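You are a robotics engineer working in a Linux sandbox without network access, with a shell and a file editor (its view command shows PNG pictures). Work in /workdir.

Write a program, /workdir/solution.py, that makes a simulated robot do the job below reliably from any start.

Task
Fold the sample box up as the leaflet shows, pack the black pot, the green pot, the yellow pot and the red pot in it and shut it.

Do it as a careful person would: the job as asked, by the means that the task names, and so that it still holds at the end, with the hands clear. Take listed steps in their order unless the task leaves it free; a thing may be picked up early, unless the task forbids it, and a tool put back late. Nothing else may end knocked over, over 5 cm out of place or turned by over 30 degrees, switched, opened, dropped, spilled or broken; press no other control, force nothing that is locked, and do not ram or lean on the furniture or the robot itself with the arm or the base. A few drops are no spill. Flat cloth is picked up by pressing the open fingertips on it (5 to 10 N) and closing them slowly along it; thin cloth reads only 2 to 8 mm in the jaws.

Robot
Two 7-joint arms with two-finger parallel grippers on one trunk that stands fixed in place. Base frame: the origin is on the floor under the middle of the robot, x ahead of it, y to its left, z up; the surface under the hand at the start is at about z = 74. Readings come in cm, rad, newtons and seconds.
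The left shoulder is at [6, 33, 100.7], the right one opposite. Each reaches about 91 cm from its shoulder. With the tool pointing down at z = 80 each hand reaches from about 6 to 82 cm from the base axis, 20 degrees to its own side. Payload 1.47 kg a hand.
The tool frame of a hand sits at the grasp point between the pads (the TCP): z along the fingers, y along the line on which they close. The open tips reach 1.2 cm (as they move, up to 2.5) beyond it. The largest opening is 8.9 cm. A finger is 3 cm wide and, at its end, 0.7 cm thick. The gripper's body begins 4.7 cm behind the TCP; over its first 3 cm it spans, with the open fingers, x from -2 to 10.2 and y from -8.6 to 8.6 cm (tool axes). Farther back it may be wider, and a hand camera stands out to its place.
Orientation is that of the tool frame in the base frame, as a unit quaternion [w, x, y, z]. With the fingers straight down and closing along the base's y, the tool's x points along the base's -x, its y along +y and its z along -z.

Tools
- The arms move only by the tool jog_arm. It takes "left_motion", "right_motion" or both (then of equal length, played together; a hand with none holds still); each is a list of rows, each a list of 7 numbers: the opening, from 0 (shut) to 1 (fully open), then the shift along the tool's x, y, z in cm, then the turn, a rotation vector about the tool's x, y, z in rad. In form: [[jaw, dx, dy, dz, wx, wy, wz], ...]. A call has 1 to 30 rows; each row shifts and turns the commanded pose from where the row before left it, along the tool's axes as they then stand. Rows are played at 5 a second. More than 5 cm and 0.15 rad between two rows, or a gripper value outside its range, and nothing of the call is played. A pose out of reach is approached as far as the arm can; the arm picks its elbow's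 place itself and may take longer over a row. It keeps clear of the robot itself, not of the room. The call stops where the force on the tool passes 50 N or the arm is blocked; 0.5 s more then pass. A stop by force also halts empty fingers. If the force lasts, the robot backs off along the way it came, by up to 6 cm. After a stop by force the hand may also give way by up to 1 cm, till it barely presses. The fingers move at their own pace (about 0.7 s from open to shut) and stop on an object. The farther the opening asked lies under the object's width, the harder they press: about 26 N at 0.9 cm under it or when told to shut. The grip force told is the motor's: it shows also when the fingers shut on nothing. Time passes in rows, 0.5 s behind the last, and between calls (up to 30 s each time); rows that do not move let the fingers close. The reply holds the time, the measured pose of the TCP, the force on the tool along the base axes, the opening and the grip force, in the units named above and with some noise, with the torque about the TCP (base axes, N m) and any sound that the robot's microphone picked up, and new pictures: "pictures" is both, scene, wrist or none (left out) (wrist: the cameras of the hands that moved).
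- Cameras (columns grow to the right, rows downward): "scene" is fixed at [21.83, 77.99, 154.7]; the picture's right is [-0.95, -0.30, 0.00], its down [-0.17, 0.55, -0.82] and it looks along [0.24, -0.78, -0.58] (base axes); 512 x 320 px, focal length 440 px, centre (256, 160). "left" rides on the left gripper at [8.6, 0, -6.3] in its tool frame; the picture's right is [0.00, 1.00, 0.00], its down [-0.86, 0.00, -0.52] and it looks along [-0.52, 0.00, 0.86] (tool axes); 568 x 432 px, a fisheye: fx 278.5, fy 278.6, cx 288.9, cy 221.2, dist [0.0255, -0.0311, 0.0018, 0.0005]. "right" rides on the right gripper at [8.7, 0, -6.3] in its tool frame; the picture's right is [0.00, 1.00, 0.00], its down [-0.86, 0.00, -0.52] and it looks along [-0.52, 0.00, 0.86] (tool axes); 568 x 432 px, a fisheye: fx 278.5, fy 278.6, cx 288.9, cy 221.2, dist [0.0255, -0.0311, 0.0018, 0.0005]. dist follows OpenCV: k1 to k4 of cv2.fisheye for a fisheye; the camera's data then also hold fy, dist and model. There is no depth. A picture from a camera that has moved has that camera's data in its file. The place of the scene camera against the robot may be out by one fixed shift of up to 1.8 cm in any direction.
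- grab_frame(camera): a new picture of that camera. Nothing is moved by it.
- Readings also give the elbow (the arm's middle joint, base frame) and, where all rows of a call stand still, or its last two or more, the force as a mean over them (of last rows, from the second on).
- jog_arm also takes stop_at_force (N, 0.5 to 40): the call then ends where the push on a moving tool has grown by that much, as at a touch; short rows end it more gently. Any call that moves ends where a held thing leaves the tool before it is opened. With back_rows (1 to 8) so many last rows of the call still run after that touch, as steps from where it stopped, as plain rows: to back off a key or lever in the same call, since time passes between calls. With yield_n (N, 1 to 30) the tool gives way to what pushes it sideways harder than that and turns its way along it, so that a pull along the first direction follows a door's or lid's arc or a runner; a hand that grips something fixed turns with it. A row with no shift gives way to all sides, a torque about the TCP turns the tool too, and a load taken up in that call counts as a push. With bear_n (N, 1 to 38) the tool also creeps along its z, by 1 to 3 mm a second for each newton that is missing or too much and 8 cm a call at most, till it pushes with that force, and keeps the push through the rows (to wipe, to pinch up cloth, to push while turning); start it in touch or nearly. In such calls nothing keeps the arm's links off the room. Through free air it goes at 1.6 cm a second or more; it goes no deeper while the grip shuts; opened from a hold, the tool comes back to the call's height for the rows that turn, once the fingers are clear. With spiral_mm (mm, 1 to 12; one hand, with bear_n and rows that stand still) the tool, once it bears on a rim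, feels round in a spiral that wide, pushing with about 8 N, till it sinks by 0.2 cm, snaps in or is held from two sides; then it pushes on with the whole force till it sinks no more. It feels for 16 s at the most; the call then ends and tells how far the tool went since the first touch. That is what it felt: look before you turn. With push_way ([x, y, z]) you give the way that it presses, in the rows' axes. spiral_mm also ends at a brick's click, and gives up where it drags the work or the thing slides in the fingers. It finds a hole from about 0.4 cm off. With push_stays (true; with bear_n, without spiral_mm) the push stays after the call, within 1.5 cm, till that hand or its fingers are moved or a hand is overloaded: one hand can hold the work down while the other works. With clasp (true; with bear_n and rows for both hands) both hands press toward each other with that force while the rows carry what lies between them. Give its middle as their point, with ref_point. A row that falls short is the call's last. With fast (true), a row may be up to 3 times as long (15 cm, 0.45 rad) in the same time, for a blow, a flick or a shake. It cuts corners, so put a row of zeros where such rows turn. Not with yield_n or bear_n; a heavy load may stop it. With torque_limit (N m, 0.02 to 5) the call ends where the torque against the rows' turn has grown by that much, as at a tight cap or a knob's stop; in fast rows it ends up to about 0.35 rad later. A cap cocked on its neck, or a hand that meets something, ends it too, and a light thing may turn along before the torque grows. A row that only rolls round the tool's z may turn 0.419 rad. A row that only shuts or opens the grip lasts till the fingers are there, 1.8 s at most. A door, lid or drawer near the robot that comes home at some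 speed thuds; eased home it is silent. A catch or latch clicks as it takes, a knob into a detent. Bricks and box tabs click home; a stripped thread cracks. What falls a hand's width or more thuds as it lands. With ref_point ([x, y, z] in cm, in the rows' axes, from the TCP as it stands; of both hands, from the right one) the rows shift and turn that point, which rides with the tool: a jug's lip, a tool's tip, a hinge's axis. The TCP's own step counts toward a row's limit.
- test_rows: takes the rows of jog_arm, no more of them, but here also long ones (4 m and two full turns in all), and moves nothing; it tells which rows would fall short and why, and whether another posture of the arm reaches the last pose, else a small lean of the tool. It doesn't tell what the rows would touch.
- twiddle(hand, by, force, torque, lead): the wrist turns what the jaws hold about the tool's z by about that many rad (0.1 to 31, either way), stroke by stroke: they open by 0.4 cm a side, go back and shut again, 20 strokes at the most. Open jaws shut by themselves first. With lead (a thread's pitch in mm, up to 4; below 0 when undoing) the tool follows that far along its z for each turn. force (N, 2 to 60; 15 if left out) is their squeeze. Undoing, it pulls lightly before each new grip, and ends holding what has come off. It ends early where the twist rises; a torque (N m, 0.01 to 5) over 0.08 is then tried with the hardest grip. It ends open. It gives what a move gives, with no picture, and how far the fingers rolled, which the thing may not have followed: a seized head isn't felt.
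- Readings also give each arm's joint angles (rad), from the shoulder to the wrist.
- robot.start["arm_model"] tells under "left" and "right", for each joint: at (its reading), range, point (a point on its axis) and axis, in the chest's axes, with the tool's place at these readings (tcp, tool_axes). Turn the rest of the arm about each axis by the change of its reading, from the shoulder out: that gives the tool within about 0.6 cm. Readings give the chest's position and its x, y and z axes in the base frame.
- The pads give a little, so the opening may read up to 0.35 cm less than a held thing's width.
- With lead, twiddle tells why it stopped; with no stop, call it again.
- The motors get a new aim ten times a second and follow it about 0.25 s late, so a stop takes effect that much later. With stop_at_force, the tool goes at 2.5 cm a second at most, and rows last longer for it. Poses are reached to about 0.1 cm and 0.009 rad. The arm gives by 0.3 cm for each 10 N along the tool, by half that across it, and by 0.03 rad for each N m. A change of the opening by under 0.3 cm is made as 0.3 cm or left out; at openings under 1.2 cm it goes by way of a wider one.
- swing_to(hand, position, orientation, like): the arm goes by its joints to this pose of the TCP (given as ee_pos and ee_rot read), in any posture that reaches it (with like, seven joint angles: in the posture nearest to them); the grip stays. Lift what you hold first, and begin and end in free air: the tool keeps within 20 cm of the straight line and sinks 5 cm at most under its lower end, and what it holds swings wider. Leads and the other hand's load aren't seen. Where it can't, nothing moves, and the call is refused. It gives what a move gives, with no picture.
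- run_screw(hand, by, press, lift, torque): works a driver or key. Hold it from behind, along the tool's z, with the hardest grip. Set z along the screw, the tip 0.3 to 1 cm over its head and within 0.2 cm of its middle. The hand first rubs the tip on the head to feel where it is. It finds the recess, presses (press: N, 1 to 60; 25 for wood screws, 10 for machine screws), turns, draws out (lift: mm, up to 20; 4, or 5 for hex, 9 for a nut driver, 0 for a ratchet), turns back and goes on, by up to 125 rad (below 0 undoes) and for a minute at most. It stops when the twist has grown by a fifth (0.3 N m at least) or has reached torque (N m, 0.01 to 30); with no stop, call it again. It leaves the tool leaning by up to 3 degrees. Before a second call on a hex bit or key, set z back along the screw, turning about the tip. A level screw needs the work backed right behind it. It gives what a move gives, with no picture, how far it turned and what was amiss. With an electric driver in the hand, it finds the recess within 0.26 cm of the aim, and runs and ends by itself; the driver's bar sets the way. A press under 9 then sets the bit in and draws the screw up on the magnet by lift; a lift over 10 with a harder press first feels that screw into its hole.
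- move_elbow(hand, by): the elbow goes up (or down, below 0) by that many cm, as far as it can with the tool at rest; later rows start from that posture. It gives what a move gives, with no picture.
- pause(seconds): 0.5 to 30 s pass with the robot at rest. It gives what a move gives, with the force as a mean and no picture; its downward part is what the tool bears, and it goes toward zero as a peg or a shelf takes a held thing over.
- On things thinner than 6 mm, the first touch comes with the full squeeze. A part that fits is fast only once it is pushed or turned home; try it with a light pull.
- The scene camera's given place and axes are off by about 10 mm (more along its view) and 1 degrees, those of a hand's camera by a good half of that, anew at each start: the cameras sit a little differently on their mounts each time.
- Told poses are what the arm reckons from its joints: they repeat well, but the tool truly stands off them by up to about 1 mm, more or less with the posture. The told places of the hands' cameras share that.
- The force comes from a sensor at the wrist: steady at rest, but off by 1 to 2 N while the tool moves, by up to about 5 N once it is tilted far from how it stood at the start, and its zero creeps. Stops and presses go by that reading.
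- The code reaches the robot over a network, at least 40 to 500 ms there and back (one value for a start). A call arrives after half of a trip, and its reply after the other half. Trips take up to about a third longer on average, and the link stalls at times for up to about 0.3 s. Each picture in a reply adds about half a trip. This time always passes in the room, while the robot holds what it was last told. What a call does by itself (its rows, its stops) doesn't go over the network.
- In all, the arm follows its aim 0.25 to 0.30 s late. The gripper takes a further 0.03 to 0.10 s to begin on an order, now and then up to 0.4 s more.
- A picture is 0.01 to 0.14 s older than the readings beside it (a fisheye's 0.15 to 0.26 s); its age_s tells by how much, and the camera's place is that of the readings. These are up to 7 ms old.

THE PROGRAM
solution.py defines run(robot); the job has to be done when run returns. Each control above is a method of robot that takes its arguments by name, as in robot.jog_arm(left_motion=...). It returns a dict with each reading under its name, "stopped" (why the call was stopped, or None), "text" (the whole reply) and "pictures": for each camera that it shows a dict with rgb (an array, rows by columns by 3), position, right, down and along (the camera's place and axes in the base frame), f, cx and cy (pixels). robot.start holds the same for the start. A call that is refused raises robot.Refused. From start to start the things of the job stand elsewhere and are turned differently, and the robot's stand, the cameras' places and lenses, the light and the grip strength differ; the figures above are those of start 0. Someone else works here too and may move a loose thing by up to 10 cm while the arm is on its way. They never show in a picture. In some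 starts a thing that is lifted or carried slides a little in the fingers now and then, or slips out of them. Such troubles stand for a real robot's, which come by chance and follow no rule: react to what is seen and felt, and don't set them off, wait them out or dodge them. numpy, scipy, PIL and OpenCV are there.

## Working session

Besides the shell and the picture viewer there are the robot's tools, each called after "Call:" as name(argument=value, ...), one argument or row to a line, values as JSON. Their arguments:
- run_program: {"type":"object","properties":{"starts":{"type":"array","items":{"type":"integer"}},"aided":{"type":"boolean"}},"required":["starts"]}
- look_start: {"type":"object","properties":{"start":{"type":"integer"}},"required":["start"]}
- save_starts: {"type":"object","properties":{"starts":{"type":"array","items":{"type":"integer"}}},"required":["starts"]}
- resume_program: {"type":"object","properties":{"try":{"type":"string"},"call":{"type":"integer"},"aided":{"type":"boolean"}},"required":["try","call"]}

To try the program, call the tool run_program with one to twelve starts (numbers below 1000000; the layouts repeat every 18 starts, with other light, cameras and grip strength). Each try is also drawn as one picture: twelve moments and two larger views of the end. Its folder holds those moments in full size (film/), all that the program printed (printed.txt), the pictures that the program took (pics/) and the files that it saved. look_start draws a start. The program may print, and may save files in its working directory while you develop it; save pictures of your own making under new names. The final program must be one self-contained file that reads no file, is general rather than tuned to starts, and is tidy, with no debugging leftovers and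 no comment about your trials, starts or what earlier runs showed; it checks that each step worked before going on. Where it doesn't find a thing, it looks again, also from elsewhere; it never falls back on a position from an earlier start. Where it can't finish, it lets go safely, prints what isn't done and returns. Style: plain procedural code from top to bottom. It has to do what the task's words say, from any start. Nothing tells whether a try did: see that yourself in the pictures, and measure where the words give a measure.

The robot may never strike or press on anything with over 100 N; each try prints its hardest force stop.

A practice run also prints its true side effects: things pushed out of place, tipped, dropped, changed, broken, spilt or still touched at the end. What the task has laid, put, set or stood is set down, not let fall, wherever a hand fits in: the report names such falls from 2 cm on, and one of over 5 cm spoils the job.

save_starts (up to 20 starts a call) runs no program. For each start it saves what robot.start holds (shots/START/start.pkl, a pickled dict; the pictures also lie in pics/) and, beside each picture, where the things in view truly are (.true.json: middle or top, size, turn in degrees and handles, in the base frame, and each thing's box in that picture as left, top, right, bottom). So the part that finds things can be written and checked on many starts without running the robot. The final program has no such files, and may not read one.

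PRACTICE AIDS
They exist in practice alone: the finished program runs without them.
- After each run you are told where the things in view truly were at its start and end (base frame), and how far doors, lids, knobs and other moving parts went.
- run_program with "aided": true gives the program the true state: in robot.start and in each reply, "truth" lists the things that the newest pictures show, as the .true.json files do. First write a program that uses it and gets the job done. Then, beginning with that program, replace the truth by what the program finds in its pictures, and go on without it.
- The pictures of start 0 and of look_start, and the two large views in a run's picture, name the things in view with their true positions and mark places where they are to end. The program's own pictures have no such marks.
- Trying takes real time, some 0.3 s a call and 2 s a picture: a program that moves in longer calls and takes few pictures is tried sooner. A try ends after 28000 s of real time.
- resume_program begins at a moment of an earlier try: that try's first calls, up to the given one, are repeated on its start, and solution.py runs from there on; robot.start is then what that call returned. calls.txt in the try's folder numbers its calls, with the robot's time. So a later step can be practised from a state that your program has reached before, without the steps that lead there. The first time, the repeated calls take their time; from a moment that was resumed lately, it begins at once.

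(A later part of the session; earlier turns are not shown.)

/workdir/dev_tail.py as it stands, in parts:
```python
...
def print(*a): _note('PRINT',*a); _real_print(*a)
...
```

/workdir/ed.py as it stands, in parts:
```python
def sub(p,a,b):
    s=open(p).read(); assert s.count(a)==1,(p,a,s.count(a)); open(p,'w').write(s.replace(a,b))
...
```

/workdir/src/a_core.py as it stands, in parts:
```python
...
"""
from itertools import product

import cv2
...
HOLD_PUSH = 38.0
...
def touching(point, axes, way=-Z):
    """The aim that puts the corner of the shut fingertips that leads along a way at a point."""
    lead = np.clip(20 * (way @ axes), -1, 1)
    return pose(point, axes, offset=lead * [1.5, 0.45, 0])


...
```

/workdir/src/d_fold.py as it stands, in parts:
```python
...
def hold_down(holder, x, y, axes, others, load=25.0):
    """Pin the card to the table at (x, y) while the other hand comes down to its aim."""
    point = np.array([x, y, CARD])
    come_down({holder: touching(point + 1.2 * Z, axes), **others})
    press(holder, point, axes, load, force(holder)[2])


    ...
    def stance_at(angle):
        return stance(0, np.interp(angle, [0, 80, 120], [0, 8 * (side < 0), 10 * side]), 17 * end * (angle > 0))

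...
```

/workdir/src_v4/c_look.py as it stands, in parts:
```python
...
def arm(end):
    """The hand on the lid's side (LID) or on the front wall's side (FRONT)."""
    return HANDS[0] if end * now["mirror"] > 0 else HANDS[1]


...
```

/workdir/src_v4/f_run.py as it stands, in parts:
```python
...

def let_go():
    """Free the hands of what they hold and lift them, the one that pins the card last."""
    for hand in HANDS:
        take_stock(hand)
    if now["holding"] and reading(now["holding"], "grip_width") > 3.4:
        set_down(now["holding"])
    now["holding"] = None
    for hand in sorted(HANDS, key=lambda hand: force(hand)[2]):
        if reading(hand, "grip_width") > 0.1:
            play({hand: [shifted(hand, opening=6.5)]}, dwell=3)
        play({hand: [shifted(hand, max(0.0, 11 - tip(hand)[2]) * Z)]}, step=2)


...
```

```bash
cd /workdir && cat src/c_look.py src/e_pots.py
```

```text
# ------------------------------------------------------------ finding things

def arm(end):
    """The hand on the lid's side (LID) or on the front wall's side (FRONT)."""
    return HANDS[0] if end * now["mirror"] > 0 else HANDS[1]


def lid_is_up():
    return now["angles"]["back wall"] > 10


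def go_to_lookouts(x=-5.5, lean=-10.0, spread=0.0):
    """Lift both hands clear of the card and take them, apart, to where they see the box."""
    crowded = tip(arm(LID))[1] - tip(arm(FRONT))[1] < 25
    paths = {}
    for end in (LID, FRONT):
        hand = arm(end)
        high = lid_is_up() and end == LID
        rise = max(0.0, (24 if high else 11) - tip(hand)[2])
        paths[hand] = [shifted(hand, rise * Z), shifted(hand, [0, 8 * end * crowded, rise], 0.0),
                       pose([x, 5 + (15 + spread) * end, 24 if high else 19], stance(0, lean))]
    travel(paths)
    for hand in HANDS:
        straighten(hand)


def unsettled():
    """The folds that may have sprung or been pushed since the last look."""
    angles = now["angles"]
    locked = angles["inner wall"] > 85
    return [name for name, (parent, *_) in PANELS.items()
            if parent and max(angles[name], angles[parent]) > 10
            and not (locked and (name in FRONT_PANELS or name.endswith("front ear")))]


def locate(views, doubtful=()):
    """Bring the places of box and pots and the folds up to date; tell whether the pictures bear them out."""
    before = now["place"], dict(now["angles"])
    for reach in (40, 10, 10):
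        place, _ = search_box(views, now["place"][2] + np.arange(-reach, reach + 1, 5))
        if np.abs((place - now["place"]) / [0.8, 0.8, 6]).max() < 1:
            break
        now["place"] = place
    for first in range(0, len(doubtful), 2):
        pair = doubtful[first:first + 2]
        ranges = [(now["angles"][name], *range(-40 if name.endswith("ear") else 0, 101, 10)) for name in pair]
        choose_folds(views, [dict(zip(pair, angles)) for angles in product(*ranges)])
    count, share = fit_box(views, list(dict.fromkeys([*doubtful, *unsettled()])))
    if count < 240 or share < 0.7:
        now["place"], now["angles"] = before
        return False
    now["seen"] = find_pots(views)
    now["pots"].update(now["seen"])
    return True


def look(doubtful=()):
    for x, spread, names in ((-5.5, 0, doubtful), (-3, -3, [*doubtful, *unsettled()]), (-8, 4, unsettled())):
        go_to_lookouts(x, spread=spread)
        if locate(snap(*HANDS), names):
            return
    need(False, "the box was not found")


def look_for_pots():
    """Look ahead, from where the folds are seen too poorly to be judged, until all pots have been found."""
    missing, angles = set(COLOURS), dict(now["angles"])
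    for x, spread in ((8, 0), (3, 10), (8, -3), (-2, 0), (8, 16)):
        go_to_lookouts(x, -25, spread)
        if locate(snap(*HANDS)):
            missing -= set(now["seen"])
        now["angles"] = dict(angles)
        if not missing:
            return
    need(False, f"these pots were not found: {', '.join(missing)}")


def feel_table():
    """Take the table's height from a touch on the floor of the blank."""
    hand = arm(FRONT)
    travel({hand: [pose([0, -4, 15], stance()), pose([0, -4, 3], stance())]})
    need(play({hand: [pose([0, -4, -3], stance())]}, step=0.25, stop_at_force=4), "the table was not felt")
    now["table"] += tip(hand)[2] - CARD
    travel({hand: [shifted(hand, 15 * Z)]})


def survey_views(x, y, z, camera, lean):
    middle = (now["place"][0], np.clip(now["place"][1], -8, 8), 0)
    travel({arm(end): [pose([x, y * end, z], stance(camera * end, lean), place=middle)] for end in (LID, FRONT)})
    return snap(*HANDS)


def survey():
    """Find the blank, the table's height and near edge, and how the cameras sit on the hands."""
    for end in (LID, FRONT):
        swing(arm(end), pose([-5, 26 * end, 30], stance(60 * end)))
    for x in (0, -6, 5, 0):
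        views = survey_views(x, 20, 28, 90, 0)
        place, match = search_box(views, range(-180, 180, 5))
        if match < 0.35:
            continue
        now["mirror"] = 1 if cos(place[2]) > 0 else -1
        now["place"] = np.array([place[0], place[1], (place[2] + 90) % 180 - 90])
        views += survey_views(8, 16, 22, 0, -25)
        feel_table()
        views += survey_views(0, 16, 13, 45, 0)
        now["mounts"] = {hand: np.zeros(6) for hand in HANDS}
        count, share = fit_box(views, calibrate=True)
        if count > 500 and share > 0.9:
            now["bare table"] = find_table(views)
            now["edge"] = MAP_X[np.argmax(now["bare table"].sum(axis=1) * CELL > 15), 0]
            now["pots"] = find_pots(views)
            return
    need(False, "the blank was not found")


# ------------------------------------------------- the pots and the work place

def outlines(names=PANELS):
    return [np.array(PANELS[name][3], np.float32) for name in names]


def gap(point, polygons):
    """The distance of a point in the box frame from the nearest of the polygons (below 0 inside)."""
    return min(-cv2.pointPolygonTest(polygon, (float(point[0]), float(point[1])), True) for polygon in polygons)


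def pot_stance(bearing, lean):
    return turn(bearing * Z) @ stance(0, lean)


def at_pot(spot, height, axes, opening):
    """The aim that has the pads round the cap of a pot that stands, or hangs so high, over a spot."""
    position, axes, _ = pose([spot[0], spot[1], height + 1.85], axes, POT_WIDTH, offset=(0, 0, -1.15))
    return position, axes, opening


def choose_grip(colour, hand):
    """The bearing and lean for a pot: fingers clear of its neighbours, camera clear of what stands behind."""
    pot = now["pots"][colour]
    others = [to_box(other) for name, other in now["pots"].items() if name != colour]
    walls = outlines(["floor", "lid"])
    lean = np.interp(pot[0] - now["edge"], [32, 37], [0, -25])
    outward = to_box(pot) - to_box(np.array(now["arm model"][hand]["point"][0]))
    best = None
    for bearing in range(-90, 91, 15):
        fingers = [to_box(pot) + turn(bearing * Z) @ [x, y, 0] for x in (-1.5, 0, 1.5) for y in (-4.3, -3, 3, 4.3)]
        room = min([np.linalg.norm(finger - other) - 2 for finger in fingers for other in others]
                   + [gap(finger, walls) for finger in fingers] + [0.7])
        cost = abs(bearing - np.degrees(np.arctan2(outward[1], outward[0])) / 2) - 200 * room
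        best = min(best or (cost, bearing), (cost, bearing))
    return best[1], lean


def pick_pot(colour):
    """Look at a pot from close above and grip it; give the hand and how it stands."""
    hand = "left" if now["pots"][colour][1] > 0 else "right"
    end = LID if hand == arm(LID) else FRONT
    travel({arm(-end): [pose([-2, -24 * end + 4, 24], stance(0, -10))]})
    for _ in range(3):
        bearing, lean = choose_grip(colour, hand)
        spot, axes = to_box(now["pots"][colour]), pot_stance(bearing, lean)
        high = max(9.0, tip(hand)[2] - 0.7)
        travel({hand: [at_pot(spot, high, axes, 6.0), at_pot(spot, 9, axes, 6.0)]})
        seen = find_pots(snap(hand))
        need(colour in seen, f"the {colour} pot was not where it had been")
        now["pots"].update(seen)
        if np.linalg.norm(to_box(seen[colour]) - spot) < 0.8:
            break
    spot = to_box(now["pots"][colour])
    move({hand: [at_pot(spot, 3, axes, 6.0)]}, step=2, dwell=1)
    move({hand: [at_pot(spot, 0, axes, 6.0)]}, step=0.5, dwell=1, stop_at_force=6)
    move({hand: [shifted(hand, opening=2.9)]}, dwell=3)
    need(3.4 < reading(hand, "grip_width") < 4.4, f"the {colour} pot was not caught")
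    now["holding"] = hand
    return hand, spot, bearing, lean


def carry(hand, path):
    move({hand: path}, step=2.5, dwell=1)
    need(reading(hand, "grip_width") > 3.4, "the pot slipped out of the fingers")


def set_down(hand):
    """Lower the held pot until it stands, and let it go."""
    idle = force(hand)[2]
    play({hand: [shifted(hand, (1.3 - tip(hand)[2]) * Z)]}, step=0.4, dwell=2, stop_at_force=5)
    for _ in range(30):
        if force(hand)[2] - idle < 2 and tip(hand)[2] > 0:
            play({hand: [shifted(hand, -0.2 * Z)]}, dwell=2)
    play({hand: [shifted(hand, opening=4.9)]}, dwell=3)
    now["holding"] = None
    play({hand: [shifted(hand, 8 * Z)]}, step=2)


def packed(pot):
    x, y, _ = to_box(pot)
    return abs(x) < 6.2 and abs(y) < 6.2


def pack_pot(colour):
    """Carry a pot low over the table, clear of the lid, and over the far side into a free corner."""
    inside = [to_box(pot) for pot in now["pots"].values() if packed(pot)]
    slot = max(SLOTS, key=lambda slot: min([np.linalg.norm(slot - pot) for pot in inside] + [5]))
    hand, spot, bearing, lean = pick_pot(colour)
    taken, axes = pot_stance(bearing, lean), pot_stance(0, lean)
    lane = max(spot[0], 17)
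    carry(hand, [at_pot(spot, 3.2, taken, 2.9), at_pot([lane, spot[1]], 3.2, taken, 2.9),
                 at_pot([lane, slot[1]], 3.2, axes, 2.9), at_pot([14, slot[1]], 6.2, axes, 2.9)])
    carry(hand, [at_pot(slot, 6.2, axes, 2.9), at_pot(slot, 5.5, axes, 2.9)])
    set_down(hand)


def pack_pots():
    for _ in range(3 * len(COLOURS)):
        look_for_pots()
        left = [colour for colour in COLOURS if not packed(now["pots"][colour])]
        if not left:
            return
        attempt(pack_pot, left[0])
    need(False, "not all pots are in the box")


def standing_sides():
    return [side for side, name in SIDES.items() if now["angles"][f"{name} side"] > 70]


def room_needed(goal):
    """The places that the blank passes on its way to a goal, each with the outlines that must stay free."""
    room = [(place, outlines()) for place in np.linspace(now["place"], goal, 6)[1:]] + [(goal, SIDE_LANES + END_LANES)]
    return room if standing_sides() else room + [(now["place"], SIDE_LANES)]


def in_the_way(goal):
    return [colour for colour, pot in now["pots"].items()
            if not packed(pot) and min(gap(to_box(pot, place), shapes) for place, shapes in room_needed(goal)) < 2.5]


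def put_aside(colour, goal):
    """Stand a pot on the nearest bare spot where it is in nobody's way."""
    bare = cv2.erode(now["bare table"], disc(3.0))
    spots = np.array([(now["edge"] + x, y, now["table"]) for x in range(8, 38) for y in range(-42, 43)])
    spots = spots[value_at(bare, spots) > 0]
    for spot in spots[np.argsort(np.linalg.norm(spots - now["pots"][colour], axis=1))]:
        if (all(np.linalg.norm(spot - pot) > 7.5 for name, pot in now["pots"].items() if name != colour)
                and min(gap(to_box(spot, place), shapes) for place, shapes in room_needed(goal)) > 4):
            hand, start, bearing, lean = pick_pot(colour)
            carry(hand, [at_pot(point, 3.2, pot_stance(bearing, lean), 2.9) for point in (start, to_box(spot))])
            return set_down(hand)
    need(False, f"there is no room for the {colour} pot")


def slide_box(goal):
    """Take the box by a standing side and slide it over the table."""
    hand, side, park = arm(FRONT), standing_sides()[0], np.array([-2, 26, 24])
    grip = np.array([side * (8.15 + 3.5 * cos(now["angles"][f"{SIDES[side]} side"])), 0, 2.5])
    travel({arm(LID): [pose(park, stance(0, -10))]})
    come_down({hand: pose(grip, stance(90), 3.5)})
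    move({hand: [pose(grip, stance(90))]}, dwell=3)
    need(reading(hand, "grip_width") > 0.1, "the side was not caught")
    places = np.linspace(now["place"], goal, 9)
    move({hand: [pose(grip + 0.1 * Z, stance(90), place=place) for place in places],
          arm(LID): [pose(park, stance(0, -10), place=place) for place in places]}, step=1.2, dwell=2)
    now["pots"] = {colour: to_base(to_box(pot), goal) if packed(pot) else pot for colour, pot in now["pots"].items()}
    now["place"] = np.array(goal)
    move({hand: [shifted(hand, opening=3.5)]}, dwell=3)


def best_distance():
    """How far from the robot the box is best worked on: clear of the table's edge and of the robot's body."""
    return max(now["edge"] + 14.3, NEAREST_BOX)


def well_placed():
    x, y, yaw = now["place"]
    within = best_distance() - 1 < x < min(best_distance() + 3, now["edge"] + 21)
    return within and -13 < y * now["mirror"] < 1 and abs(yaw) < 7


def make_room():
    """Clear the pots out of the way and, once a side stands, bring the box to where both hands reach all of it."""
    goals = [(best_distance() + x, y * now["mirror"], 0.0) for x in (0, 1) for y in (-6, -4, -8, -2, -10)]
    for _ in range(12):
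        look_for_pots()
        goal = min([now["place"]] * bool(well_placed()) + goals, key=lambda goal: len(in_the_way(goal)))
        if in_the_way(goal):
            attempt(put_aside, in_the_way(goal)[0], goal)
        elif goal is now["place"] or not standing_sides():
            return
        else:
            attempt(slide_box, goal)
    need(False, "the box could not be brought within reach")
```

```bash
cd /workdir && cat src/d_fold.py; cat dev_tail.py; cat build.sh
```

```text
# ------------------------------------------------------------------- folding

def come_down(targets):
    """Take each hand to over its aim, then down to it, feeling for anything in the way."""
    hover = {hand: [(position + max(0.0, now["table"] + 11.5 - position[2]) * Z, axes, opening)]
             for hand, (position, axes, opening) in targets.items()}
    travel(hover)
    move({hand: [aim] for hand, aim in targets.items()}, step=0.5, dwell=1, stop_at_force=8)


def press(hand, point, axes, load, idle):
    """Press the shut fingertips on a point, step by step up to a load, and leave them so."""
    depth = 0.5 * load
    for _ in range(5):
        move({hand: [touching(point - give(hand, depth * Z), axes)]}, step=0.5, dwell=2)
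        short = load - (force(hand)[2] - idle)
        if short < 4:
            return
        depth += 0.75 * min(short, 0.6 * load)
    need(short < load / 2, "the card was not felt under the fingers")


def hold_down(holder, x, y, axes, others, load=25.0):
    """Pin the card to the table at (x, y) while the other hand comes down to its aim."""
    point = np.array([x, y, CARD])
    come_down({holder: touching(point + 1.2 * Z, axes), **others})
    press(holder, point, axes, load, force(holder)[2])


def hold_floor(end):
    """Pin the floor with the hand of that end, leaning out of the other hand's way."""
    hold_down(arm(end), 0, 4 * end, stance(90 * end, 0, 20 * end), {}, 30)


def feel_edge(hand, crease, out, width, axes):
    """Find a flat panel's edge from just off the table, then slide the fingertips down it to the table.

    Gives the crease's place as the fingertips find it, and the force that is read in free air.
    """
    def at(reach, height, load=0 * Z):
        return touching(crease + reach * out + height * Z - give(hand, load), axes, -out)

    move({hand: [at(width - 1.5, 0.5), at(width - 1.5, CARD, 6 * Z)]}, step=1, dwell=2)
    top = tip(hand)[2]
    level, reach = top - 0.14, width
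    for _ in range(5):
        move({hand: [shifted(hand, out + Z), at(width + 0.7, top + 0.6)]
              + [at(width + 0.7, level + above) for above in (0.3, 0.1, 0)]}, step=1, dwell=2)
        if abs(tip(hand)[2] - (top - 0.14)) > 0.06:
            level += top - 0.14 - tip(hand)[2]
            move({hand: [at(width + 0.7, level)]}, dwell=2)
        idle = force(hand)
        move({hand: [at(reach + 0.2, level)] + [at(reach - 0.2, level, load * out) for load in (0, 3, 6)]},
             step=0.5, dwell=2)
        miss, high = (tip(hand) - crease) @ out - 1.5 - width, tip(hand)[2] - (top - 0.14)
        if miss > 0.4:
            level += 0.1
        elif high > 0.1:
            level -= min(high, 0.13)
        elif (force(hand) - idle) @ out < 3:
            reach, level = max(reach - 0.2, width - 0.4), level - 0.03
        else:
            move({hand: [at(width + miss, level - deeper, out) for deeper in (0, 0, 0.08, 0.16, 0.22)]}, dwell=2)
            return crease + miss * out + tip(hand)[2] * Z, idle
    need(False, "the panel's edge was not felt")


def lift_edge(hand, crease, out, width, axes):
    """Raise a flat panel: press against its edge and carry the edge up round the crease by friction."""
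    def at(reach, height, load=0 * Z):
        return touching(felt + reach * out + height * Z - give(hand, load), axes, -out)

    for _ in range(3):
        felt, idle = feel_edge(hand, crease, out, width, axes)
        move({hand: [at(width, 0, 12 * out), at(width, 0, EDGE_PUSH * out)]}, dwell=2)
        extra = give(hand, np.clip(EDGE_PUSH - (force(hand) - idle) @ out, -6, 10) * out) @ out
        arc = [at(width * cos(a) - extra * (1 - a / 54), width * sin(a) - min(0.3, a / 30),
                  (EDGE_PUSH - a / 10) * (cos(a) * out + sin(a) * Z) + min(4, a / 4) * (sin(a) * out - cos(a) * Z))
               for a in (0, 0, *range(2, 36, 2), *range(36, 55, 3))]
        move({hand: arc}, dwell=2)
        raised = (force(hand) - idle) @ out > 1.5
        move({hand: [at(reach, width * sin(54) - 0.6) for reach in (0.8 * width, width + 0.5)]}, step=1.5)
        if raised:
            return
    need(False, "the panel's edge slipped off the fingers")


def push_up(hand, crease, out, width, axes):
    """From under a raised panel's edge, push it nearly upright."""
    start = [touching(crease + (width + 0.5) * out + height * Z, axes, -out) for height in (3, 0.7, 0.7)]
    arc = [touching(crease + width * cos(a) * out + max(0.7, width * sin(a) - 1.4) * Z - give(hand, 5 * out),
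                    axes, -out) for a in np.linspace(22, 80, 11)]
    move({hand: start + arc}, step=1.5)


def on_back(hand, crease, out, radius, angle, axes, load=0.0):
    """The aim that puts the fingertips on the back of a panel that stands at an angle."""
    along, back = cos(angle) * out + sin(angle) * Z, sin(angle) * out - cos(angle) * Z
    return touching(crease + CARD / 2 * (Z + back) + radius * along - give(hand, load * back), axes, -back)


def fold_panel(name, end, holding, stance_at, lift_y, push_y, beyond, seconds):
    """Fold a panel so far beyond its place that it springs back to it, while the other hand holds the card."""
    hand = arm(end)
    _, distance, out, outline = PANELS[name]
    width = (np.array(outline) @ out[:2]).max() - distance
    lifted, pushed, radius = distance * out + lift_y * Y, distance * out + push_y * Y, 0.71 * width
    if now["angles"][name] < 14:
        start = touching(lifted + (width - 1.5) * out + 2.2 * Z, stance_at(0), -out)
        hold_down(arm(-end), *holding, {hand: start}, HOLD_PUSH)
        lift_edge(hand, lifted, out, width, stance_at(0))
        now["angles"][name] = 24.0
    else:
        hold_down(arm(-end), *holding, {hand: touching(pushed + (width + 0.7) * out + 3 * Z, stance_at(80), -out)}, HOLD_PUSH)
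    push_up(hand, pushed, out, width, stance_at(80))
    arc = np.linspace(90, beyond, 13)
    loads = 5 + 0.3 * np.maximum(arc - 130, 0) * name.endswith("side")
    move({hand: [on_back(hand, pushed, out, radius, a, stance_at(a), load) for a, load in zip(arc, loads)]}, dwell=2)
    now["angles"][name] = 0.64 * (beyond - 17)
    wait(seconds)
    move({hand: [on_back(hand, pushed, out, radius, a, stance_at(a)) for a in np.arange(beyond - 20, 55, -20)]})


def fold_inward(name, side, end, middle, aside, beyond, seconds):
    """Fold a near or far panel; the two hands keep to their own sides of its middle."""
    def stance_at(angle):
        return stance(0, np.interp(angle, [0, 80, 120], [0, 8 * (side < 0), 10 * side]), 17 * end * (angle > 0))

    x, axes = (7, stance(0, 10, -20 * end)) if side < 0 else (-3, stance(90 * end, 0, -15 * end))
    fold_panel(name, end, (x, middle - 2 * end, axes), stance_at, middle, middle + aside * end, beyond, seconds)


def fold_side(side):
    name = f"{SIDES[side]} side"
    again = now["angles"][name] > 75
    fold_inward(name, side, FRONT, 0, 6, 149 if again else 147, 30 if again else 20)
    now["angles"][name] = 87.0


def fold_wing(side):
    fold_inward(f"{SIDES[side]} wing", side, LID, 23, 3.5, 164 if side < 0 else 162, 3)


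def fold_flap():
    """The flap is left springy, so that it will bear on the front wall and keep the lid shut."""
    fold_panel("flap", LID, (0, 20, stance(0, 0, -20)), lambda angle: stance(90), 0, 0, 120, 0.5)


def square_side(hand, side, y, axes):
    """Push a side that was drawn outward upright again."""
    def at(x, z):
        return touching([side * x, y, z], axes, -side * X)
    move({hand: [at(10.5, 7.5), at(10.5, 5.5), at(10.5, 3.5), at(9.5, 3.5), at(8.8, 3.5), at(8.3, 3.5)]
          + [at(8.0, 3.5)] * 3 + [at(9.5, 3.5), at(9.5, 7.5)]})


def fold_ears(end):
    """Swing the ears at one end inward with a fingertip, round their upright creases."""
    hand = arm(end)
    hold_floor(-end)
    for side in (1, -1):
        name = f"{SIDES[side]} {ENDS[end]} ear"
        if now["angles"][name] > 75:
            continue
        arc = []
        for a in (min(-45, now["angles"][name] - 33), -20, *np.linspace(0, 166, 17)):
            along, back = np.array([-side * sin(a), end * cos(a), 0]), np.array([side * cos(a), end * sin(a), 0])
            axes = stance(0, -10 * side * np.clip((a - 70) / 60, 0, 1), 10 * end)
            clear = CARD / 2 + np.abs(back @ axes) @ [1.5, 0.5, 0]
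            arc.append(pose(np.array([8.15 * side, 8.32 * end, 0.9]) + 3.6 * along + clear * back, axes))
        come_down({hand: arc[0]})
        move({hand: arc[1:]}, dwell=12)
        move({hand: arc[-3:-10:-2] + [arc[-10]]})
        move({hand: [shifted(hand, 6.5 * Z)]})
        now["angles"][name] = 90.0
    for side in (-1, 1):
        square_side(hand, side, 6 * end, stance(0, 0, 15 * end))


def on_inner_wall(wall, top, total, reach):
    """A point on the back of the inner wall, for the angles of the front wall, the wall top and all three."""
    def along(angle):
        return np.array([0, -cos(angle), sin(angle)])
    return (np.array([0, -8.65, CARD / 2]) + 5.1 * along(wall) + 0.68 * along(wall + top)
            + reach * along(total) + CARD / 2 * along(total - 90))


def front_stands_at(*angles):
    now["angles"].update(zip(FRONT_PANELS, angles))


def at_front(hand, y, z, load=(0, 0, 0)):
    return touching(np.array([0, y, z]) - give(hand, np.array(load, float)), stance(-90), Y)


def raise_front(hand):
    """Lift the inner wall and push it over, so that it draws the front wall up."""
    if now["angles"]["inner wall"] < 14:
        come_down({hand: at_front(hand, -17.6, 2.2)})
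        lift_edge(hand, -14.15 * Y, -Y, 5.05, stance(-90))
        front_stands_at(0, 3, 21)
    else:
        come_down({hand: at_front(hand, -19.8, 3)})
    arc = []
    for total in range(20, 189, 8):
        wall, top = np.interp(total, [50, 90, 165], [0, 32, 90]), np.interp(total, [20, 60], [0, 12])
        _, y, z = on_inner_wall(wall, top, total, 4.72 if total < 90 else 3.2) - 1.5 * Z * (total < 90)
        arc.append(at_front(hand, y, max(0.7, z), (0, -4 * sin(total) - 2 * (total < 50), 4 * max(0, -cos(total)))))
    move({hand: [at_front(hand, -19.6, 0.7)] * 2}, step=1.5)
    move({hand: arc}, dwell=2)
    front_stands_at(47, 11, 30)
    move({hand: [arc[-4], arc[-7], arc[-10], at_front(hand, -15, 8)]}, step=2)


def astride_front(total):
    """The aim that has one finger on the inner wall's back, at that angle, and the other outside the front wall.

    Toward the end the finger goes down to the wall's foot, which would else wedge itself against the floor.
    """
    wall, top = np.interp(total, [88, 165], [47, 90]), np.interp(total, [88, 165, 270], [11, 30, 62])
    _, y, z = on_inner_wall(wall, top, total, np.interp(total, [205, 240], [3.2, 5.2]))
    lean = np.clip(0.85 * (240 - total), 0, 30)
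    opening = min(7.5, (y - np.interp(total, [55, 150, 175], [-22, -13, -8.9])) / cos(lean))
    offset = [0, -opening / 2 - np.interp(total, [160, 200], [0.45, 0]), 0]
    return pose([4, y, max(z + 0.3, 1.0)], turn(lean * X) @ stance(0, 15), opening, offset)


def roll_front(hand):
    """Roll the inner wall over between the open jaws, until it hangs inside the ears."""
    rolled = now["angles"]["front wall"] > 80
    position, axes, opening = astride_front(55)
    travel({hand: [(position + 12 * Z, axes, opening)]})
    straighten(hand, ELBOW_OUT, 0.2)
    come_down({hand: (*astride_front(270)[:2], 4.0) if rolled else astride_front(55)})
    if not rolled:
        front_stands_at(50, 30, 70)
        for first, last in ((60, 150), (155, 185), (190, 215), (220, 235), (240, 250)):
            squeeze({hand: [astride_front(total) for total in range(first, last + 1, 5)]}, step=1.5, dwell=2)


def pinch_front(hand):
    """Pinch the doubled wall flat at its foot; the jaws rise as they shut, to draw the tabs off the floor."""
    position, axes, _ = astride_front(270)
    for _ in range(3):
        strokes = [(0, 2.4), (0.1, 1.9), (0.2, 1.4), (0.4, 0.3)]
        squeeze({hand: [(position + rise * Z, axes, opening) for rise, opening in strokes]}, dwell=3)
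        if reading(hand, "grip_width") < 1.12:
            return
        squeeze({hand: [shifted(hand, opening=2.4)]}, dwell=2)
    need(False, "the doubled wall could not be pinched flat")


def lock_front(hand, helper):
    """While one hand keeps the wall pinched, the other presses its tabs into the floor's slots."""
    top, axes = np.array([-5.5, -8.3, 5.5]), stance(90, -8)
    move({helper: [shifted(helper, 8 * Z), touching([-5.5, 0, 8], axes), touching(top + 2 * Z, axes)]}, dwell=2)
    move({helper: [touching(top + 0.7 * Z, axes)]}, step=1, dwell=2)
    idle = force(helper)[2]
    for load in (28, 32, 34, 36):
        latched = now["clicks"] >= 2
        press(helper, top, axes, load, idle)
        if latched:
            break
        for opening in (1.3, 0.7):
            squeeze({hand: [shifted(hand, opening=opening)]}, dwell=4)
    move({hand: [shifted(hand, opening=4.0)]}, dwell=3)
    move({helper: [shifted(helper, 3 * Z), touching([-5.5, 4, 11], axes)]})
    move({hand: [shifted(hand, 9 * Z, 7.0)]})


def fold_front():
    hand, helper = arm(FRONT), arm(LID)
    hold_floor(LID)
    if now["angles"]["front wall"] < 30:
        raise_front(hand)
    roll_front(hand)
    pinch_front(hand)
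    lock_front(hand, helper)
    need(now["clicks"] >= 2, "the tabs did not click home")
    front_stands_at(90, 90, 90)


def behind_lid(angle):
    """The aim that puts the upright fingers behind the end of the lid, which stands at that angle."""
    return touching([0, 8.66 + 21.4 * cos(angle), 21.4 * sin(angle) - 2.35], stance(90), -Y)


def lid_slope():
    return now["angles"]["back wall"] + 0.76 * now["angles"]["lid"]


def get_behind_lid(hand):
    """Bring the fingers down behind the raised lid; give the angle at which they are."""
    angle = lid_slope() - 2
    position, axes, _ = behind_lid(angle)
    position = position + 4 * box_frame()[1] @ Y
    over = np.array([*position[:2], max(position[2] + 12, tool_pose(hand)[0][2])])
    travel({hand: [(over, axes, 0.0), (position, axes, 0.0)]})
    return angle


def raise_lid():
    """Pull the lid up by its flap, so that the back wall's crease gives and not the lid's."""
    hand, start = arm(LID), max(0.0, lid_slope())

    def grip(angle, opening=0.0, reach=1.8):
        slope = np.interp(angle, [0, 45, 75], [68, 113, 122])
        radius = 21.41 + 0.15 * (angle > start)
        end = np.array([0, 8.66 + radius * cos(angle), CARD / 2 + radius * sin(angle)])
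        return pose(end + reach * (cos(slope) * Y + sin(slope) * Z), stance(0, 0, 90 - slope), opening)

    hold_down(arm(FRONT), 0, -1, stance(-90, 0, -15), {})
    travel({hand: [grip(start, 3.5, 11), grip(start, 3.5, 6)]})
    move({hand: [grip(start, 3.5)]}, step=0.5, stop_at_force=8)
    move({hand: [grip(start)]}, dwell=2)
    need(reading(hand, "grip_width") > 0.1, "the flap was not caught")
    now["angles"]["back wall"] = 24.0
    move({hand: [grip(a) for a in np.linspace(start, 75, 26)]}, dwell=2)
    need(reading(hand, "grip_width") > 0.1, "the flap slipped out of the fingers")
    move({hand: [grip(a) for a in np.linspace(75, 35, 10)]}, dwell=2)
    move({hand: [grip(35, 3.5)] * 3 + [grip(35, 3.5, 7)]})
    move({hand: [behind_lid(a) for a in np.arange(get_behind_lid(hand), 97, 4)]})
    now["angles"]["back wall"] = 31.0
    move({hand: [behind_lid(a) for a in range(90, 29, -10)]})
    move({hand: [shifted(hand, [0, 4, 6])]})


def on_lid(angle, reach, lean=15.0, wall=90.0):
    """The aim that puts the fingertips on the lid's top when the lid is that far from shut."""
    back = np.array([0, sin(angle), cos(angle)])
    hinge = np.array([0, 8.66 + 5.1 * cos(wall), CARD / 2 + 5.1 * sin(wall)])
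    point = hinge + reach * np.array([0, -cos(angle), sin(angle)]) + CARD / 2 * back
    return touching(point, stance(90, 0, lean), -back)


def before_box(y, z, lean=10.0):
    return touching([0, y, z], stance(-90, 0, -lean), Y)


def bring_lid_over(hand, helper):
    """Push the lid over until the flap hangs just above the front wall.

    A lid that is bent already is pushed low down, so that the back wall rises before the wings come down.
    """
    wall, bend = now["angles"]["back wall"], now["angles"]["lid"]
    if bend < 20:
        travel({helper: [before_box(-22, 12)]})
        move({hand: [behind_lid(a) for a in np.arange(min(90, get_behind_lid(hand)), 93, 4)]})
        path = [on_lid(a, np.interp(a, [25, 80], [10.5, 13.8]), np.interp(a, [50, 80], [15, 0]))
                for a in range(80, 24, -5)]
    else:
        come_down({helper: before_box(-9.6, 2.5, 25)})
        move({helper: [before_box(-8.9, 2.5, 25)]})
        stages = np.linspace([180 - wall - bend, wall], [28, 90], 12)
        path = [on_lid(a, 4, max(15, a - 65), wall) for a, wall in stages] + [on_lid(25, 10.5)]
        behind = path[0][0] + 3 * box_frame()[1] @ Y
        travel({hand: [(behind + height * box_frame()[1] @ [0, 0.5, 1], *path[0][1:]) for height in (16, 0)]})
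    now["angles"].update({"back wall": 50.0, "lid": 45.0})
    move({hand: path}, step=1, dwell=2, stop_at_force=12)
    move({helper: [shifted(helper, -4 * Y), before_box(-15, 13)]})


def tuck_flap(hand, helper):
    """Stroke the flap down and in over the front wall, and lower the lid until the wall keeps the flap in."""
    travel({helper: [before_box(-9.7, 13)]})
    push = [(-9.7, 7.6), (-9.2, 7.5), (-8.6, 6.9), (-8, 6.4), (-7.5, 6.1), (-7.2, 6)]
    move({helper: [before_box(y, z) for y, z in push]}, step=0.5, dwell=2)
    angles = (23, 21, 19, 17, 15, 14, 13, 12, 11, 10, 9, 8, 7)
    move({hand: [on_lid(a, 10.5) for a in angles],
          helper: [before_box(np.interp(a, [7, 11, 16], [-8.3, -7.55, -7.2]), 6) for a in angles]},
         dwell=2, stop_at_force=12)
    move({helper: [before_box(-9, 6.5), before_box(-13, 9), before_box(-22, 12)]})


def shut_lid():
    """Tuck the lid in, press it home and give it time to spring up, should it not hold."""
    hand, helper = arm(LID), arm(FRONT)
    if now["angles"]["back wall"] + now["angles"]["lid"] < 165:
        bring_lid_over(hand, helper)
        tuck_flap(hand, helper)
    else:
        travel({hand: [on_lid(45, 14), on_lid(22, 11.5)]})
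    idle = force(hand)[2]
    move({hand: [on_lid(a, 11.5) for a in (7, 4, 2, 0, -1.5)]}, step=0.5, dwell=2, stop_at_force=12)
    now["angles"].update({"back wall": 90.0, "lid": 90.0, "flap": 90.0})
    for angle in (-3, -4, -5, -6):
        move({hand: [on_lid(angle, 11.5)]}, dwell=2)
        if force(hand)[2] - idle > 4:
            break
    wait(20)
    move({hand: [shifted(hand, Z), shifted(hand, 8 * Z)]}, step=1)
    wait(12)
# ======================= development wrapper (not part of the final program)
import sys as _sys, pickle as _pk, copy as _cp, time as _tm, traceback as _tb
_LOG=[]; _OUT=[]; _real_print=print
_AB={'right side':'sR','left side':'sL','right front ear':'eRF','left front ear':'eLF','right back ear':'eRB','left back ear':'eLB','front wall':'fw','wall top':'wt','inner wall':'iw','back wall':'bw','lid':'lid','lid flap':'flap','right lid wing':'wR','left lid wing':'wL'}
def _note(*a): _OUT.append(' '.join(str(x) for x in a))
def print(*a): _note('PRINT',*a); _real_print(*a)
def _tag():
    f=_sys._getframe(2); names=[]
    while f and f.f_code.co_name not in ('run','_run'):
        if f.f_code.co_name not in ('play','<listcomp>','call','do_job') and not f.f_code.co_name.startswith('_'): names.append(f.f_code.co_name)
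        f=f.f_back
    return '.'.join(names[::-1][-3:])
def _truth(r):
    T=r.get('truth') or []; H={t['name'][11:]:t['now'] for t in T if 'now' in t}
    s=' '.join(f'{a}={H[n]:.0f}' for n,a in _AB.items() if n in H and abs(H[n])>.7)
    for t in T:
        if t['name']=='sample box': s+=f" box={t['centre'][:2]},{t['yaw']}"
    return s
def _snapshot(): return _cp.deepcopy({k:v for k,v in now.items() if k not in ('robot','reply')})
class _Robot:
    def __init__(s,r): s.r=r; s.start=r.start; s.Refused=r.Refused; s.n=0
    def __getattr__(s,name):
        def call(**kw):
            tag=_tag(); s.n+=1
            try: r=getattr(s.r,name)(**kw)
            except s.r.Refused as e: _note(s.n,tag,'REFUSED',e); raise
            _LOG.append(dict(n=s.n,tag=tag,name=name,kw=kw,r=dict(r),now=_snapshot()))
            if name=='grab_frame':
                if r.get('truth'): _note(s.n,tag,'TRUE',_truth(r))
                return r
            old=now['reply']; now['reply']=r; t=f"{s.n} t={r['clock']} {tag}"
            for h in HANDS:
                if h+'_motion' in kw or kw.get('hand')==h:
                    t+=f" | {h[0]} tip={np.round(tip(h),2).tolist()} e={np.round(tool_pose(h)[0]-now['aim'][h][0],1).tolist()} F={np.round(force(h),1).tolist()} w={r[h+'_grip_width']} q={np.round(r[h+'_joint angles'],1).tolist()}"
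            if r['stopped']: t+=' STOP '+str(r['stopped'])[:110]
            for l in r['text'].split('\n'):
                if not l.startswith(('left_','right_','chest','clock','stopped in','stops so far')) and 'joints allow' not in l: t+=' ## '+l
            _note(t); now['reply']=old
            return r
        return call
_fit_box=fit_box
def fit_box(*a,**k):
    t=_tm.time(); q=_fit_box(*a,**k)
    _note('   FIT',np.round(now['place'],2).tolist(),q[0],round(q[1],2),' '.join(f"{''.join(w[0] for w in n.split()) if ' ' in n else n}={v:.0f}" for n,v in now['angles'].items() if abs(v)>1.5),f'{_tm.time()-t:.1f}s', {h:np.round(m,2).tolist() for h,m in now['mounts'].items()} if k.get('calibrate') else '')
    return q
_run=run
def run(robot):
    rb=_Robot(robot)
    try:
        if 'RESUME' in globals():
            L=_pk.load(open(RESUME[0],'rb')); e=[l for l in L if l['n']==RESUME[1]][0]
            now.update(e['now']); now.update(robot=rb,reply=[l for l in L if l['n']<=RESUME[1] and l['name']!='grab_frame'][-1]['r']); rb.n=RESUME[1]
            RESUME[2](rb)
        else: _run(rb)
    finally:
        _pk.dump(_LOG,open('log.pkl','wb')); open('out.txt','w').write('\n'.join(_OUT))
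#!/bin/bash
# build.sh [extra file]
cd /workdir; cat src/*.py $1 dev_tail.py > solution.py; python -m pyflakes solution.py 2>/dev/null | head; python -c "import ast;ast.parse(open('solution.py').read())"
```

```bash
cd /workdir && cp -r src src_v5 && cat > /tmp/e1.py <<'EOF'
exec(open('/workdir/ed.py').read())
sub(D,'''        hold_down(arm(-end), *holding, {hand: touching(pushed + (width + 0.7) * out + 3 * Z, stance_at(80), -out)}, HOLD_PUSH)
''','''        start = touching(pushed + (width + 0.7) * out + 3 * Z, stance_at(80), -out)
        hold_down(arm(-end), *holding, {hand: start}, HOLD_PUSH)
''')
sub(F,'''            let_go()
            return
    print("The box''','''            with suppress(robot.Refused):
                let_go()
            return
    print("The box''')
sub(A,'''from itertools import product
''','''from contextlib import suppress
from itertools import product
''')
EOF
python /tmp/e1.py && ./build.sh && awk 'length>120{print FILENAME": "FNR}' src/*.py; cat ed.py
```

```text
def sub(p,a,b):
    s=open(p).read(); assert s.count(a)==1,(p,a,s.count(a)); open(p,'w').write(s.replace(a,b))
def between(p,a,b,new):
    s=open(p).read(); i=s.index(a); j=s.index(b,i) if b else len(s); open(p,'w').write(s[:i]+new+s[j:])
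A,B,C,D,E,F=[f'/workdir/src/{n}.py' for n in ('a_core','b_vision','c_look','d_fold','e_pots','f_run')]
```

Call:
run_program(
  starts=[36,39,49,53,55,58,62,64,65,68,69,74],
  aided=true,
)

```text
start 36: the program ran to its end; ended at 948 s after 402 calls; force stops 0; side effects: none; picture: runs/069_start36/film.png
truly, at the start (base frame, cm): sample box middle [45.7, -18.4, 74.1], turned -165.0 degrees; black pot middle [66.4, -24.6, 75.2], turned 146.0 degrees; sample box inside top [45.8, -18.6, 74.3], turned -165.0 degrees; green pot middle [64.5, 5.4, 75.2], turned -21.0 degrees; yellow pot middle [66.0, -0.9, 75.2], turned -92.0 degrees; red pot middle [62.6, -13.9, 75.2], turned -84.0 degrees; sample box inner wall middle [41.3, -2.1, 74.1], turned to -0.0 degrees (shut 90.0, open 0.0); sample box wall top middle [42.0, -4.8, 74.1], turned to -0.0 degrees (shut 90.0, open 0.0); sample box right back ear middle [38.3, -32.0, 74.1], turned to 0.0 degrees (shut 90.0, open 0.0); sample box left front ear middle [53.1, -4.8, 74.1], turned to -0.0 degrees (shut 90.0, open 0.0); sample box back wall middle [48.7, -29.3, 74.1], turned to -0.0 degrees (shut 90.0, open 0.0); sample box front wall middle [42.8, -7.6, 74.1], turned to -0.0 degrees (shut 90.0, open 0.0); sample box right lid wing middle [42.2, -42.5, 74.1], turned to 0.0 degrees (shut 90.0, open 0.0); sample box lid middle [51.5, -39.6, 74.1], turned to 0.0 degrees (shut 90.0, open 0.0); sample box right side middle [35.4, -21.2, 74.1], turned to -0.0 degrees (shut 90.0, open 0.0); sample box left back ear middle [59.0, -26.4, 74.1], turned to 0.0 degrees (shut 90.0, open 0.0)
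truly, at the end (base frame, cm): sample box inside top [44.3, 5.9, 74.3], turned -179.0 degrees; sample box wall top middle [44.1, 14.4, 79.3], turned to 88.5 degrees (shut 90.0, open 0.0); sample box front wall middle [44.1, 14.7, 76.7], turned to 89.4 degrees (shut 90.0, open 0.0); sample box inner wall middle [44.1, 14.0, 76.8], turned to 90.7 degrees (shut 90.0, open 0.0); sample box lid flap middle [44.1, 13.6, 76.5], turned to 85.1 degrees (shut 90.0, open 0.0); sample box lid middle [44.3, 5.3, 78.9], turned to 94.6 degrees (shut 90.0, open 0.0); sample box right lid wing middle [36.8, 5.4, 76.9], turned to 94.2 degrees (shut 90.0, open 0.0); sample box right side middle [36.1, 5.9, 76.7], turned to 89.7 degrees (shut 90.0, open 0.0); sample box left lid wing middle [51.9, 5.8, 76.9], turned to 94.0 degrees (shut 90.0, open 0.0); sample box left side middle [52.5, 6.2, 76.7], turned to 89.7 degrees (shut 90.0, open 0.0); sample box back wall middle [44.5, -2.7, 76.7], turned to 87.7 degrees (shut 90.0, open 0.0)
truly, parts that move: sample box inner wall turns from 90 (shut) to 0 (open) degrees: -0 at the start, -0 to 132.4 on the way, 90.7 at the end; sample box wall top turns from 90 (shut) to 0 (open) degrees: -0 at the start, -0 to 90.3 on the way, 88.5 at the end; sample box right back ear turns from 90 (shut) to 0 (open) degrees: 0 at the start, -24.1 to 164.8 on the way, 91.8 at the end; sample box left front ear turns from 90 (shut) to 0 (open) degrees: -0 at the start, -27.9 to 161.5 on the way, 89.6 at the end; sample box back wall turns from 90 (shut) to 0 (open) degrees: -0 at the start, -1 to 90.5 on the way, 87.7 at the end; sample box front wall turns from 90 (shut) to 0 (open) degrees: -0 at the start, -0.2 to 90.5 on the way, 89.4 at the end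; sample box right lid wing turns from 90 (shut) to 0 (open) degrees: 0 at the start, -0.1 to 164.5 on the way, 94.2 at the end; sample box lid turns from 90 (shut) to 0 (open) degrees: 0 at the start, -0.3 to 94.6 on the way, 94.6 at the end
fold_side: the panel's edge was not felt
fold_side: the panel's edge was not felt
The box is folded, packed and shut.

start 39: the program ran to its end; ended at 957 s after 357 calls; force stops 0; side effects: none; picture: runs/069_start39/film.png
truly, at the start (base frame, cm): sample box middle [35.7, -0.2, 74.1], turned -160.0 degrees; black pot middle [55.9, 1.4, 75.2], turned 150.0 degrees; sample box inside top [35.7, -0.4, 74.3], turned -160.0 degrees; green pot middle [58.6, 11.6, 75.2], turned -14.0 degrees; yellow pot middle [54.5, 21.3, 75.2], turned 19.0 degrees; red pot middle [58.2, -12.2, 75.2], turned 171.0 degrees; sample box lid middle [43.2, -20.8, 74.1], turned to 0.0 degrees (shut 90.0, open 0.0); sample box back wall middle [39.5, -10.8, 74.1], turned to -0.0 degrees (shut 90.0, open 0.0); sample box left lid wing middle [52.4, -17.8, 74.1], turned to 0.0 degrees (shut 90.0, open 0.0); sample box left back ear middle [49.6, -7.0, 74.1], turned to 0.0 degrees (shut 90.0, open 0.0); sample box right lid wing middle [34.3, -24.5, 74.1], turned to 0.0 degrees (shut 90.0, open 0.0); sample box right back ear middle [29.5, -14.4, 74.1], turned to 0.0 degrees (shut 90.0, open 0.0); sample box lid flap middle [46.8, -30.4, 74.1], turned to 0.0 degrees (shut 90.0, open 0.0); sample box left side middle [45.7, 3.5, 74.1], turned to -0.0 degrees (shut 90.0, open 0.0); sample box right side middle [25.6, -3.9, 74.1], turned to -0.0 degrees (shut 90.0, open 0.0); sample box left front ear middle [41.8, 14.0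, 74.1], turned to -0.0 degrees (shut 90.0, open 0.0)
truly, at the end (base frame, cm): sample box inside top [38.9, 5.8, 74.3], turned 180.0 degrees; sample box wall top middle [38.9, 14.3, 79.3], turned to 86.8 degrees (shut 90.0, open 0.0); sample box front wall middle [38.9, 14.7, 76.7], turned to 89.4 degrees (shut 90.0, open 0.0); sample box inner wall middle [38.9, 14.0, 76.8], turned to 92.4 degrees (shut 90.0, open 0.0); sample box lid flap middle [38.9, 13.5, 76.5], turned to 85.1 degrees (shut 90.0, open 0.0); sample box lid middle [38.9, 5.3, 78.9], turned to 94.6 degrees (shut 90.0, open 0.0); sample box right side middle [30.8, 6.0, 76.7], turned to 89.7 degrees (shut 90.0, open 0.0); sample box left lid wing middle [46.5, 5.5, 76.9], turned to 92.5 degrees (shut 90.0, open 0.0); sample box left side middle [47.1, 6.0, 76.7], turned to 89.7 degrees (shut 90.0, open 0.0); sample box back wall middle [38.9, -2.8, 76.7], turned to 87.7 degrees (shut 90.0, open 0.0); sample box leaflet middle [73.8, 9.3, 87.3], turned -90.0 degrees
truly, parts that move: sample box lid turns from 90 (shut) to 0 (open) degrees: 0 at the start, -0.5 to 94.6 on the way, 94.6 at the end; sample box back wall turns from 90 (shut) to 0 (open) degrees: -0 at the start, -0.9 to 90.5 on the way, 87.7 at the end; sample box left lid wing turns from 90 (shut) to 0 (open) degrees: 0 at the start, 0 to 160.4 on the way, 92.5 at the end; sample box left back ear turns from 90 (shut) to 0 (open) degrees: 0 at the start, -26.1 to 161.3 on the way, 90.1 at the end; sample box right lid wing turns from 90 (shut) to 0 (open) degrees: 0 at the start, -0.1 to 162.6 on the way, 93.7 at the end; sample box right back ear turns from 90 (shut) to 0 (open) degrees: 0 at the start, -19.7 to 166.6 on the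 way, 93.2 at the end; sample box lid flap turns from 90 (shut) to 0 (open) degrees: 0 at the start, 0 to 121.4 on the way, 85.1 at the end; sample box left side turns from 90 (shut) to 0 (open) degrees: -0 at the start, -0 to 145.5 on the way, 89.7 at the end
The box is folded, packed and shut.

start 49: the program ran to its end; ended at 939 s after 406 calls; force stops 0; side effects: none; picture: runs/069_start49/film.png
truly, at the start (base frame, cm): sample box middle [36.3, -13.9, 74.1], turned -162.0 degrees; black pot middle [43.8, 9.2, 75.2], turned 62.0 degrees; sample box inside top [36.4, -14.0, 74.3], turned -162.0 degrees; green pot middle [50.7, 16.6, 75.2], turned 127.0 degrees; yellow pot middle [57.4, -2.9, 75.2], turned -96.0 degrees; red pot middle [56.7, -14.2, 75.2], turned 106.0 degrees; sample box left front ear middle [42.9, 0.2, 74.1], turned to -0.0 degrees (shut 90.0, open 0.0); sample box inner wall middle [31.0, 2.2, 74.1], turned to -0.0 degrees (shut 90.0, open 0.0); sample box wall top middle [31.9, -0.5, 74.1], turned to -0.0 degrees (shut 90.0, open 0.0); sample box front wall middle [32.8, -3.2, 74.1], turned to -0.0 degrees (shut 90.0, open 0.0); sample box left side middle [46.5, -10.5, 74.1], turned to -0.0 degrees (shut 90.0, open 0.0); sample box back wall middle [39.9, -24.5, 74.1], turned to -0.0 degrees (shut 90.0, open 0.0); sample box left back ear middle [50.0, -21.1, 74.1], turned to 0.0 degrees (shut 90.0, open 0.0); sample box leaflet middle [73.5, -4.1, 87.3], turned -93.0 degrees; sample box right front ear middle [22.6, -6.6, 74.1], turned to -0.0 degrees (shut 90.0, open 0.0); sample box right back ear middle [29.7, -27.8, 74.1], turned to 0.0 degrees (shut 90.0, open 0.0)
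truly, at the end (base frame, cm): sample box inside top [39.0, 5.6, 74.3], turned -180.0 degrees; sample box wall top middle [39.0, 14.2, 79.3], turned to 87.7 degrees (shut 90.0, open 0.0); sample box front wall middle [39.0, 14.5, 76.7], turned to 89.4 degrees (shut 90.0, open 0.0); sample box inner wall middle [39.0, 13.8, 76.8], turned to 91.5 degrees (shut 90.0, open 0.0); sample box lid flap middle [39.0, 13.3, 76.5], turned to 85.1 degrees (shut 90.0, open 0.0); sample box lid middle [39.0, 5.1, 78.9], turned to 94.6 degrees (shut 90.0, open 0.0); sample box right lid wing middle [31.4, 5.3, 76.9], turned to 93.0 degrees (shut 90.0, open 0.0); sample box right side middle [30.9, 5.8, 76.7], turned to 89.7 degrees (shut 90.0, open 0.0); sample box left lid wing middle [46.6, 5.4, 76.9], turned to 93.3 degrees (shut 90.0, open 0.0); sample box left side middle [47.2, 5.9, 76.7], turned to 89.7 degrees (shut 90.0, open 0.0); sample box back wall middle [39.1, -2.9, 76.7], turned to 87.7 degrees (shut 90.0, open 0.0); sample box leaflet middle [73.5, -4.1, 87.3], turned -93.0 degrees
truly, parts that move: sample box left front ear turns from 90 (shut) to 0 (open) degrees: -0 at the start, -27.9 to 162.6 on the way, 89.6 at the end; sample box inner wall turns from 90 (shut) to 0 (open) degrees: -0 at the start, -0 to 132.7 on the way, 91.5 at the end; sample box wall top turns from 90 (shut) to 0 (open) degrees: -0 at the start, -0 to 89.6 on the way, 87.7 at the end; sample box front wall turns from 90 (shut) to 0 (open) degrees: -0 at the start, -0.1 to 90.6 on the way, 89.4 at the end; sample box left side turns from 90 (shut) to 0 (open) degrees: -0 at the start, -0 to 146.5 on the way, 89.7 at the end; sample box back wall turns from 90 (shut) to 0 (open) degrees: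 -0 at the start, -1 to 90.5 on the way, 87.7 at the end; sample box left back ear turns from 90 (shut) to 0 (open) degrees: 0 at the start, -27.9 to 162.7 on the way, 90.3 at the end; sample box right front ear turns from 90 (shut) to 0 (open) degrees: -0 at the start, -26.6 to 164.5 on the way, 89.6 at the end
put_aside: the black pot was not caught
The box is folded, packed and shut.

start 53: the program ran to its end; ended at 1061 s after 399 calls; force stops 1, the hardest at 50 N; side effects: none; picture: runs/069_start53/film.png
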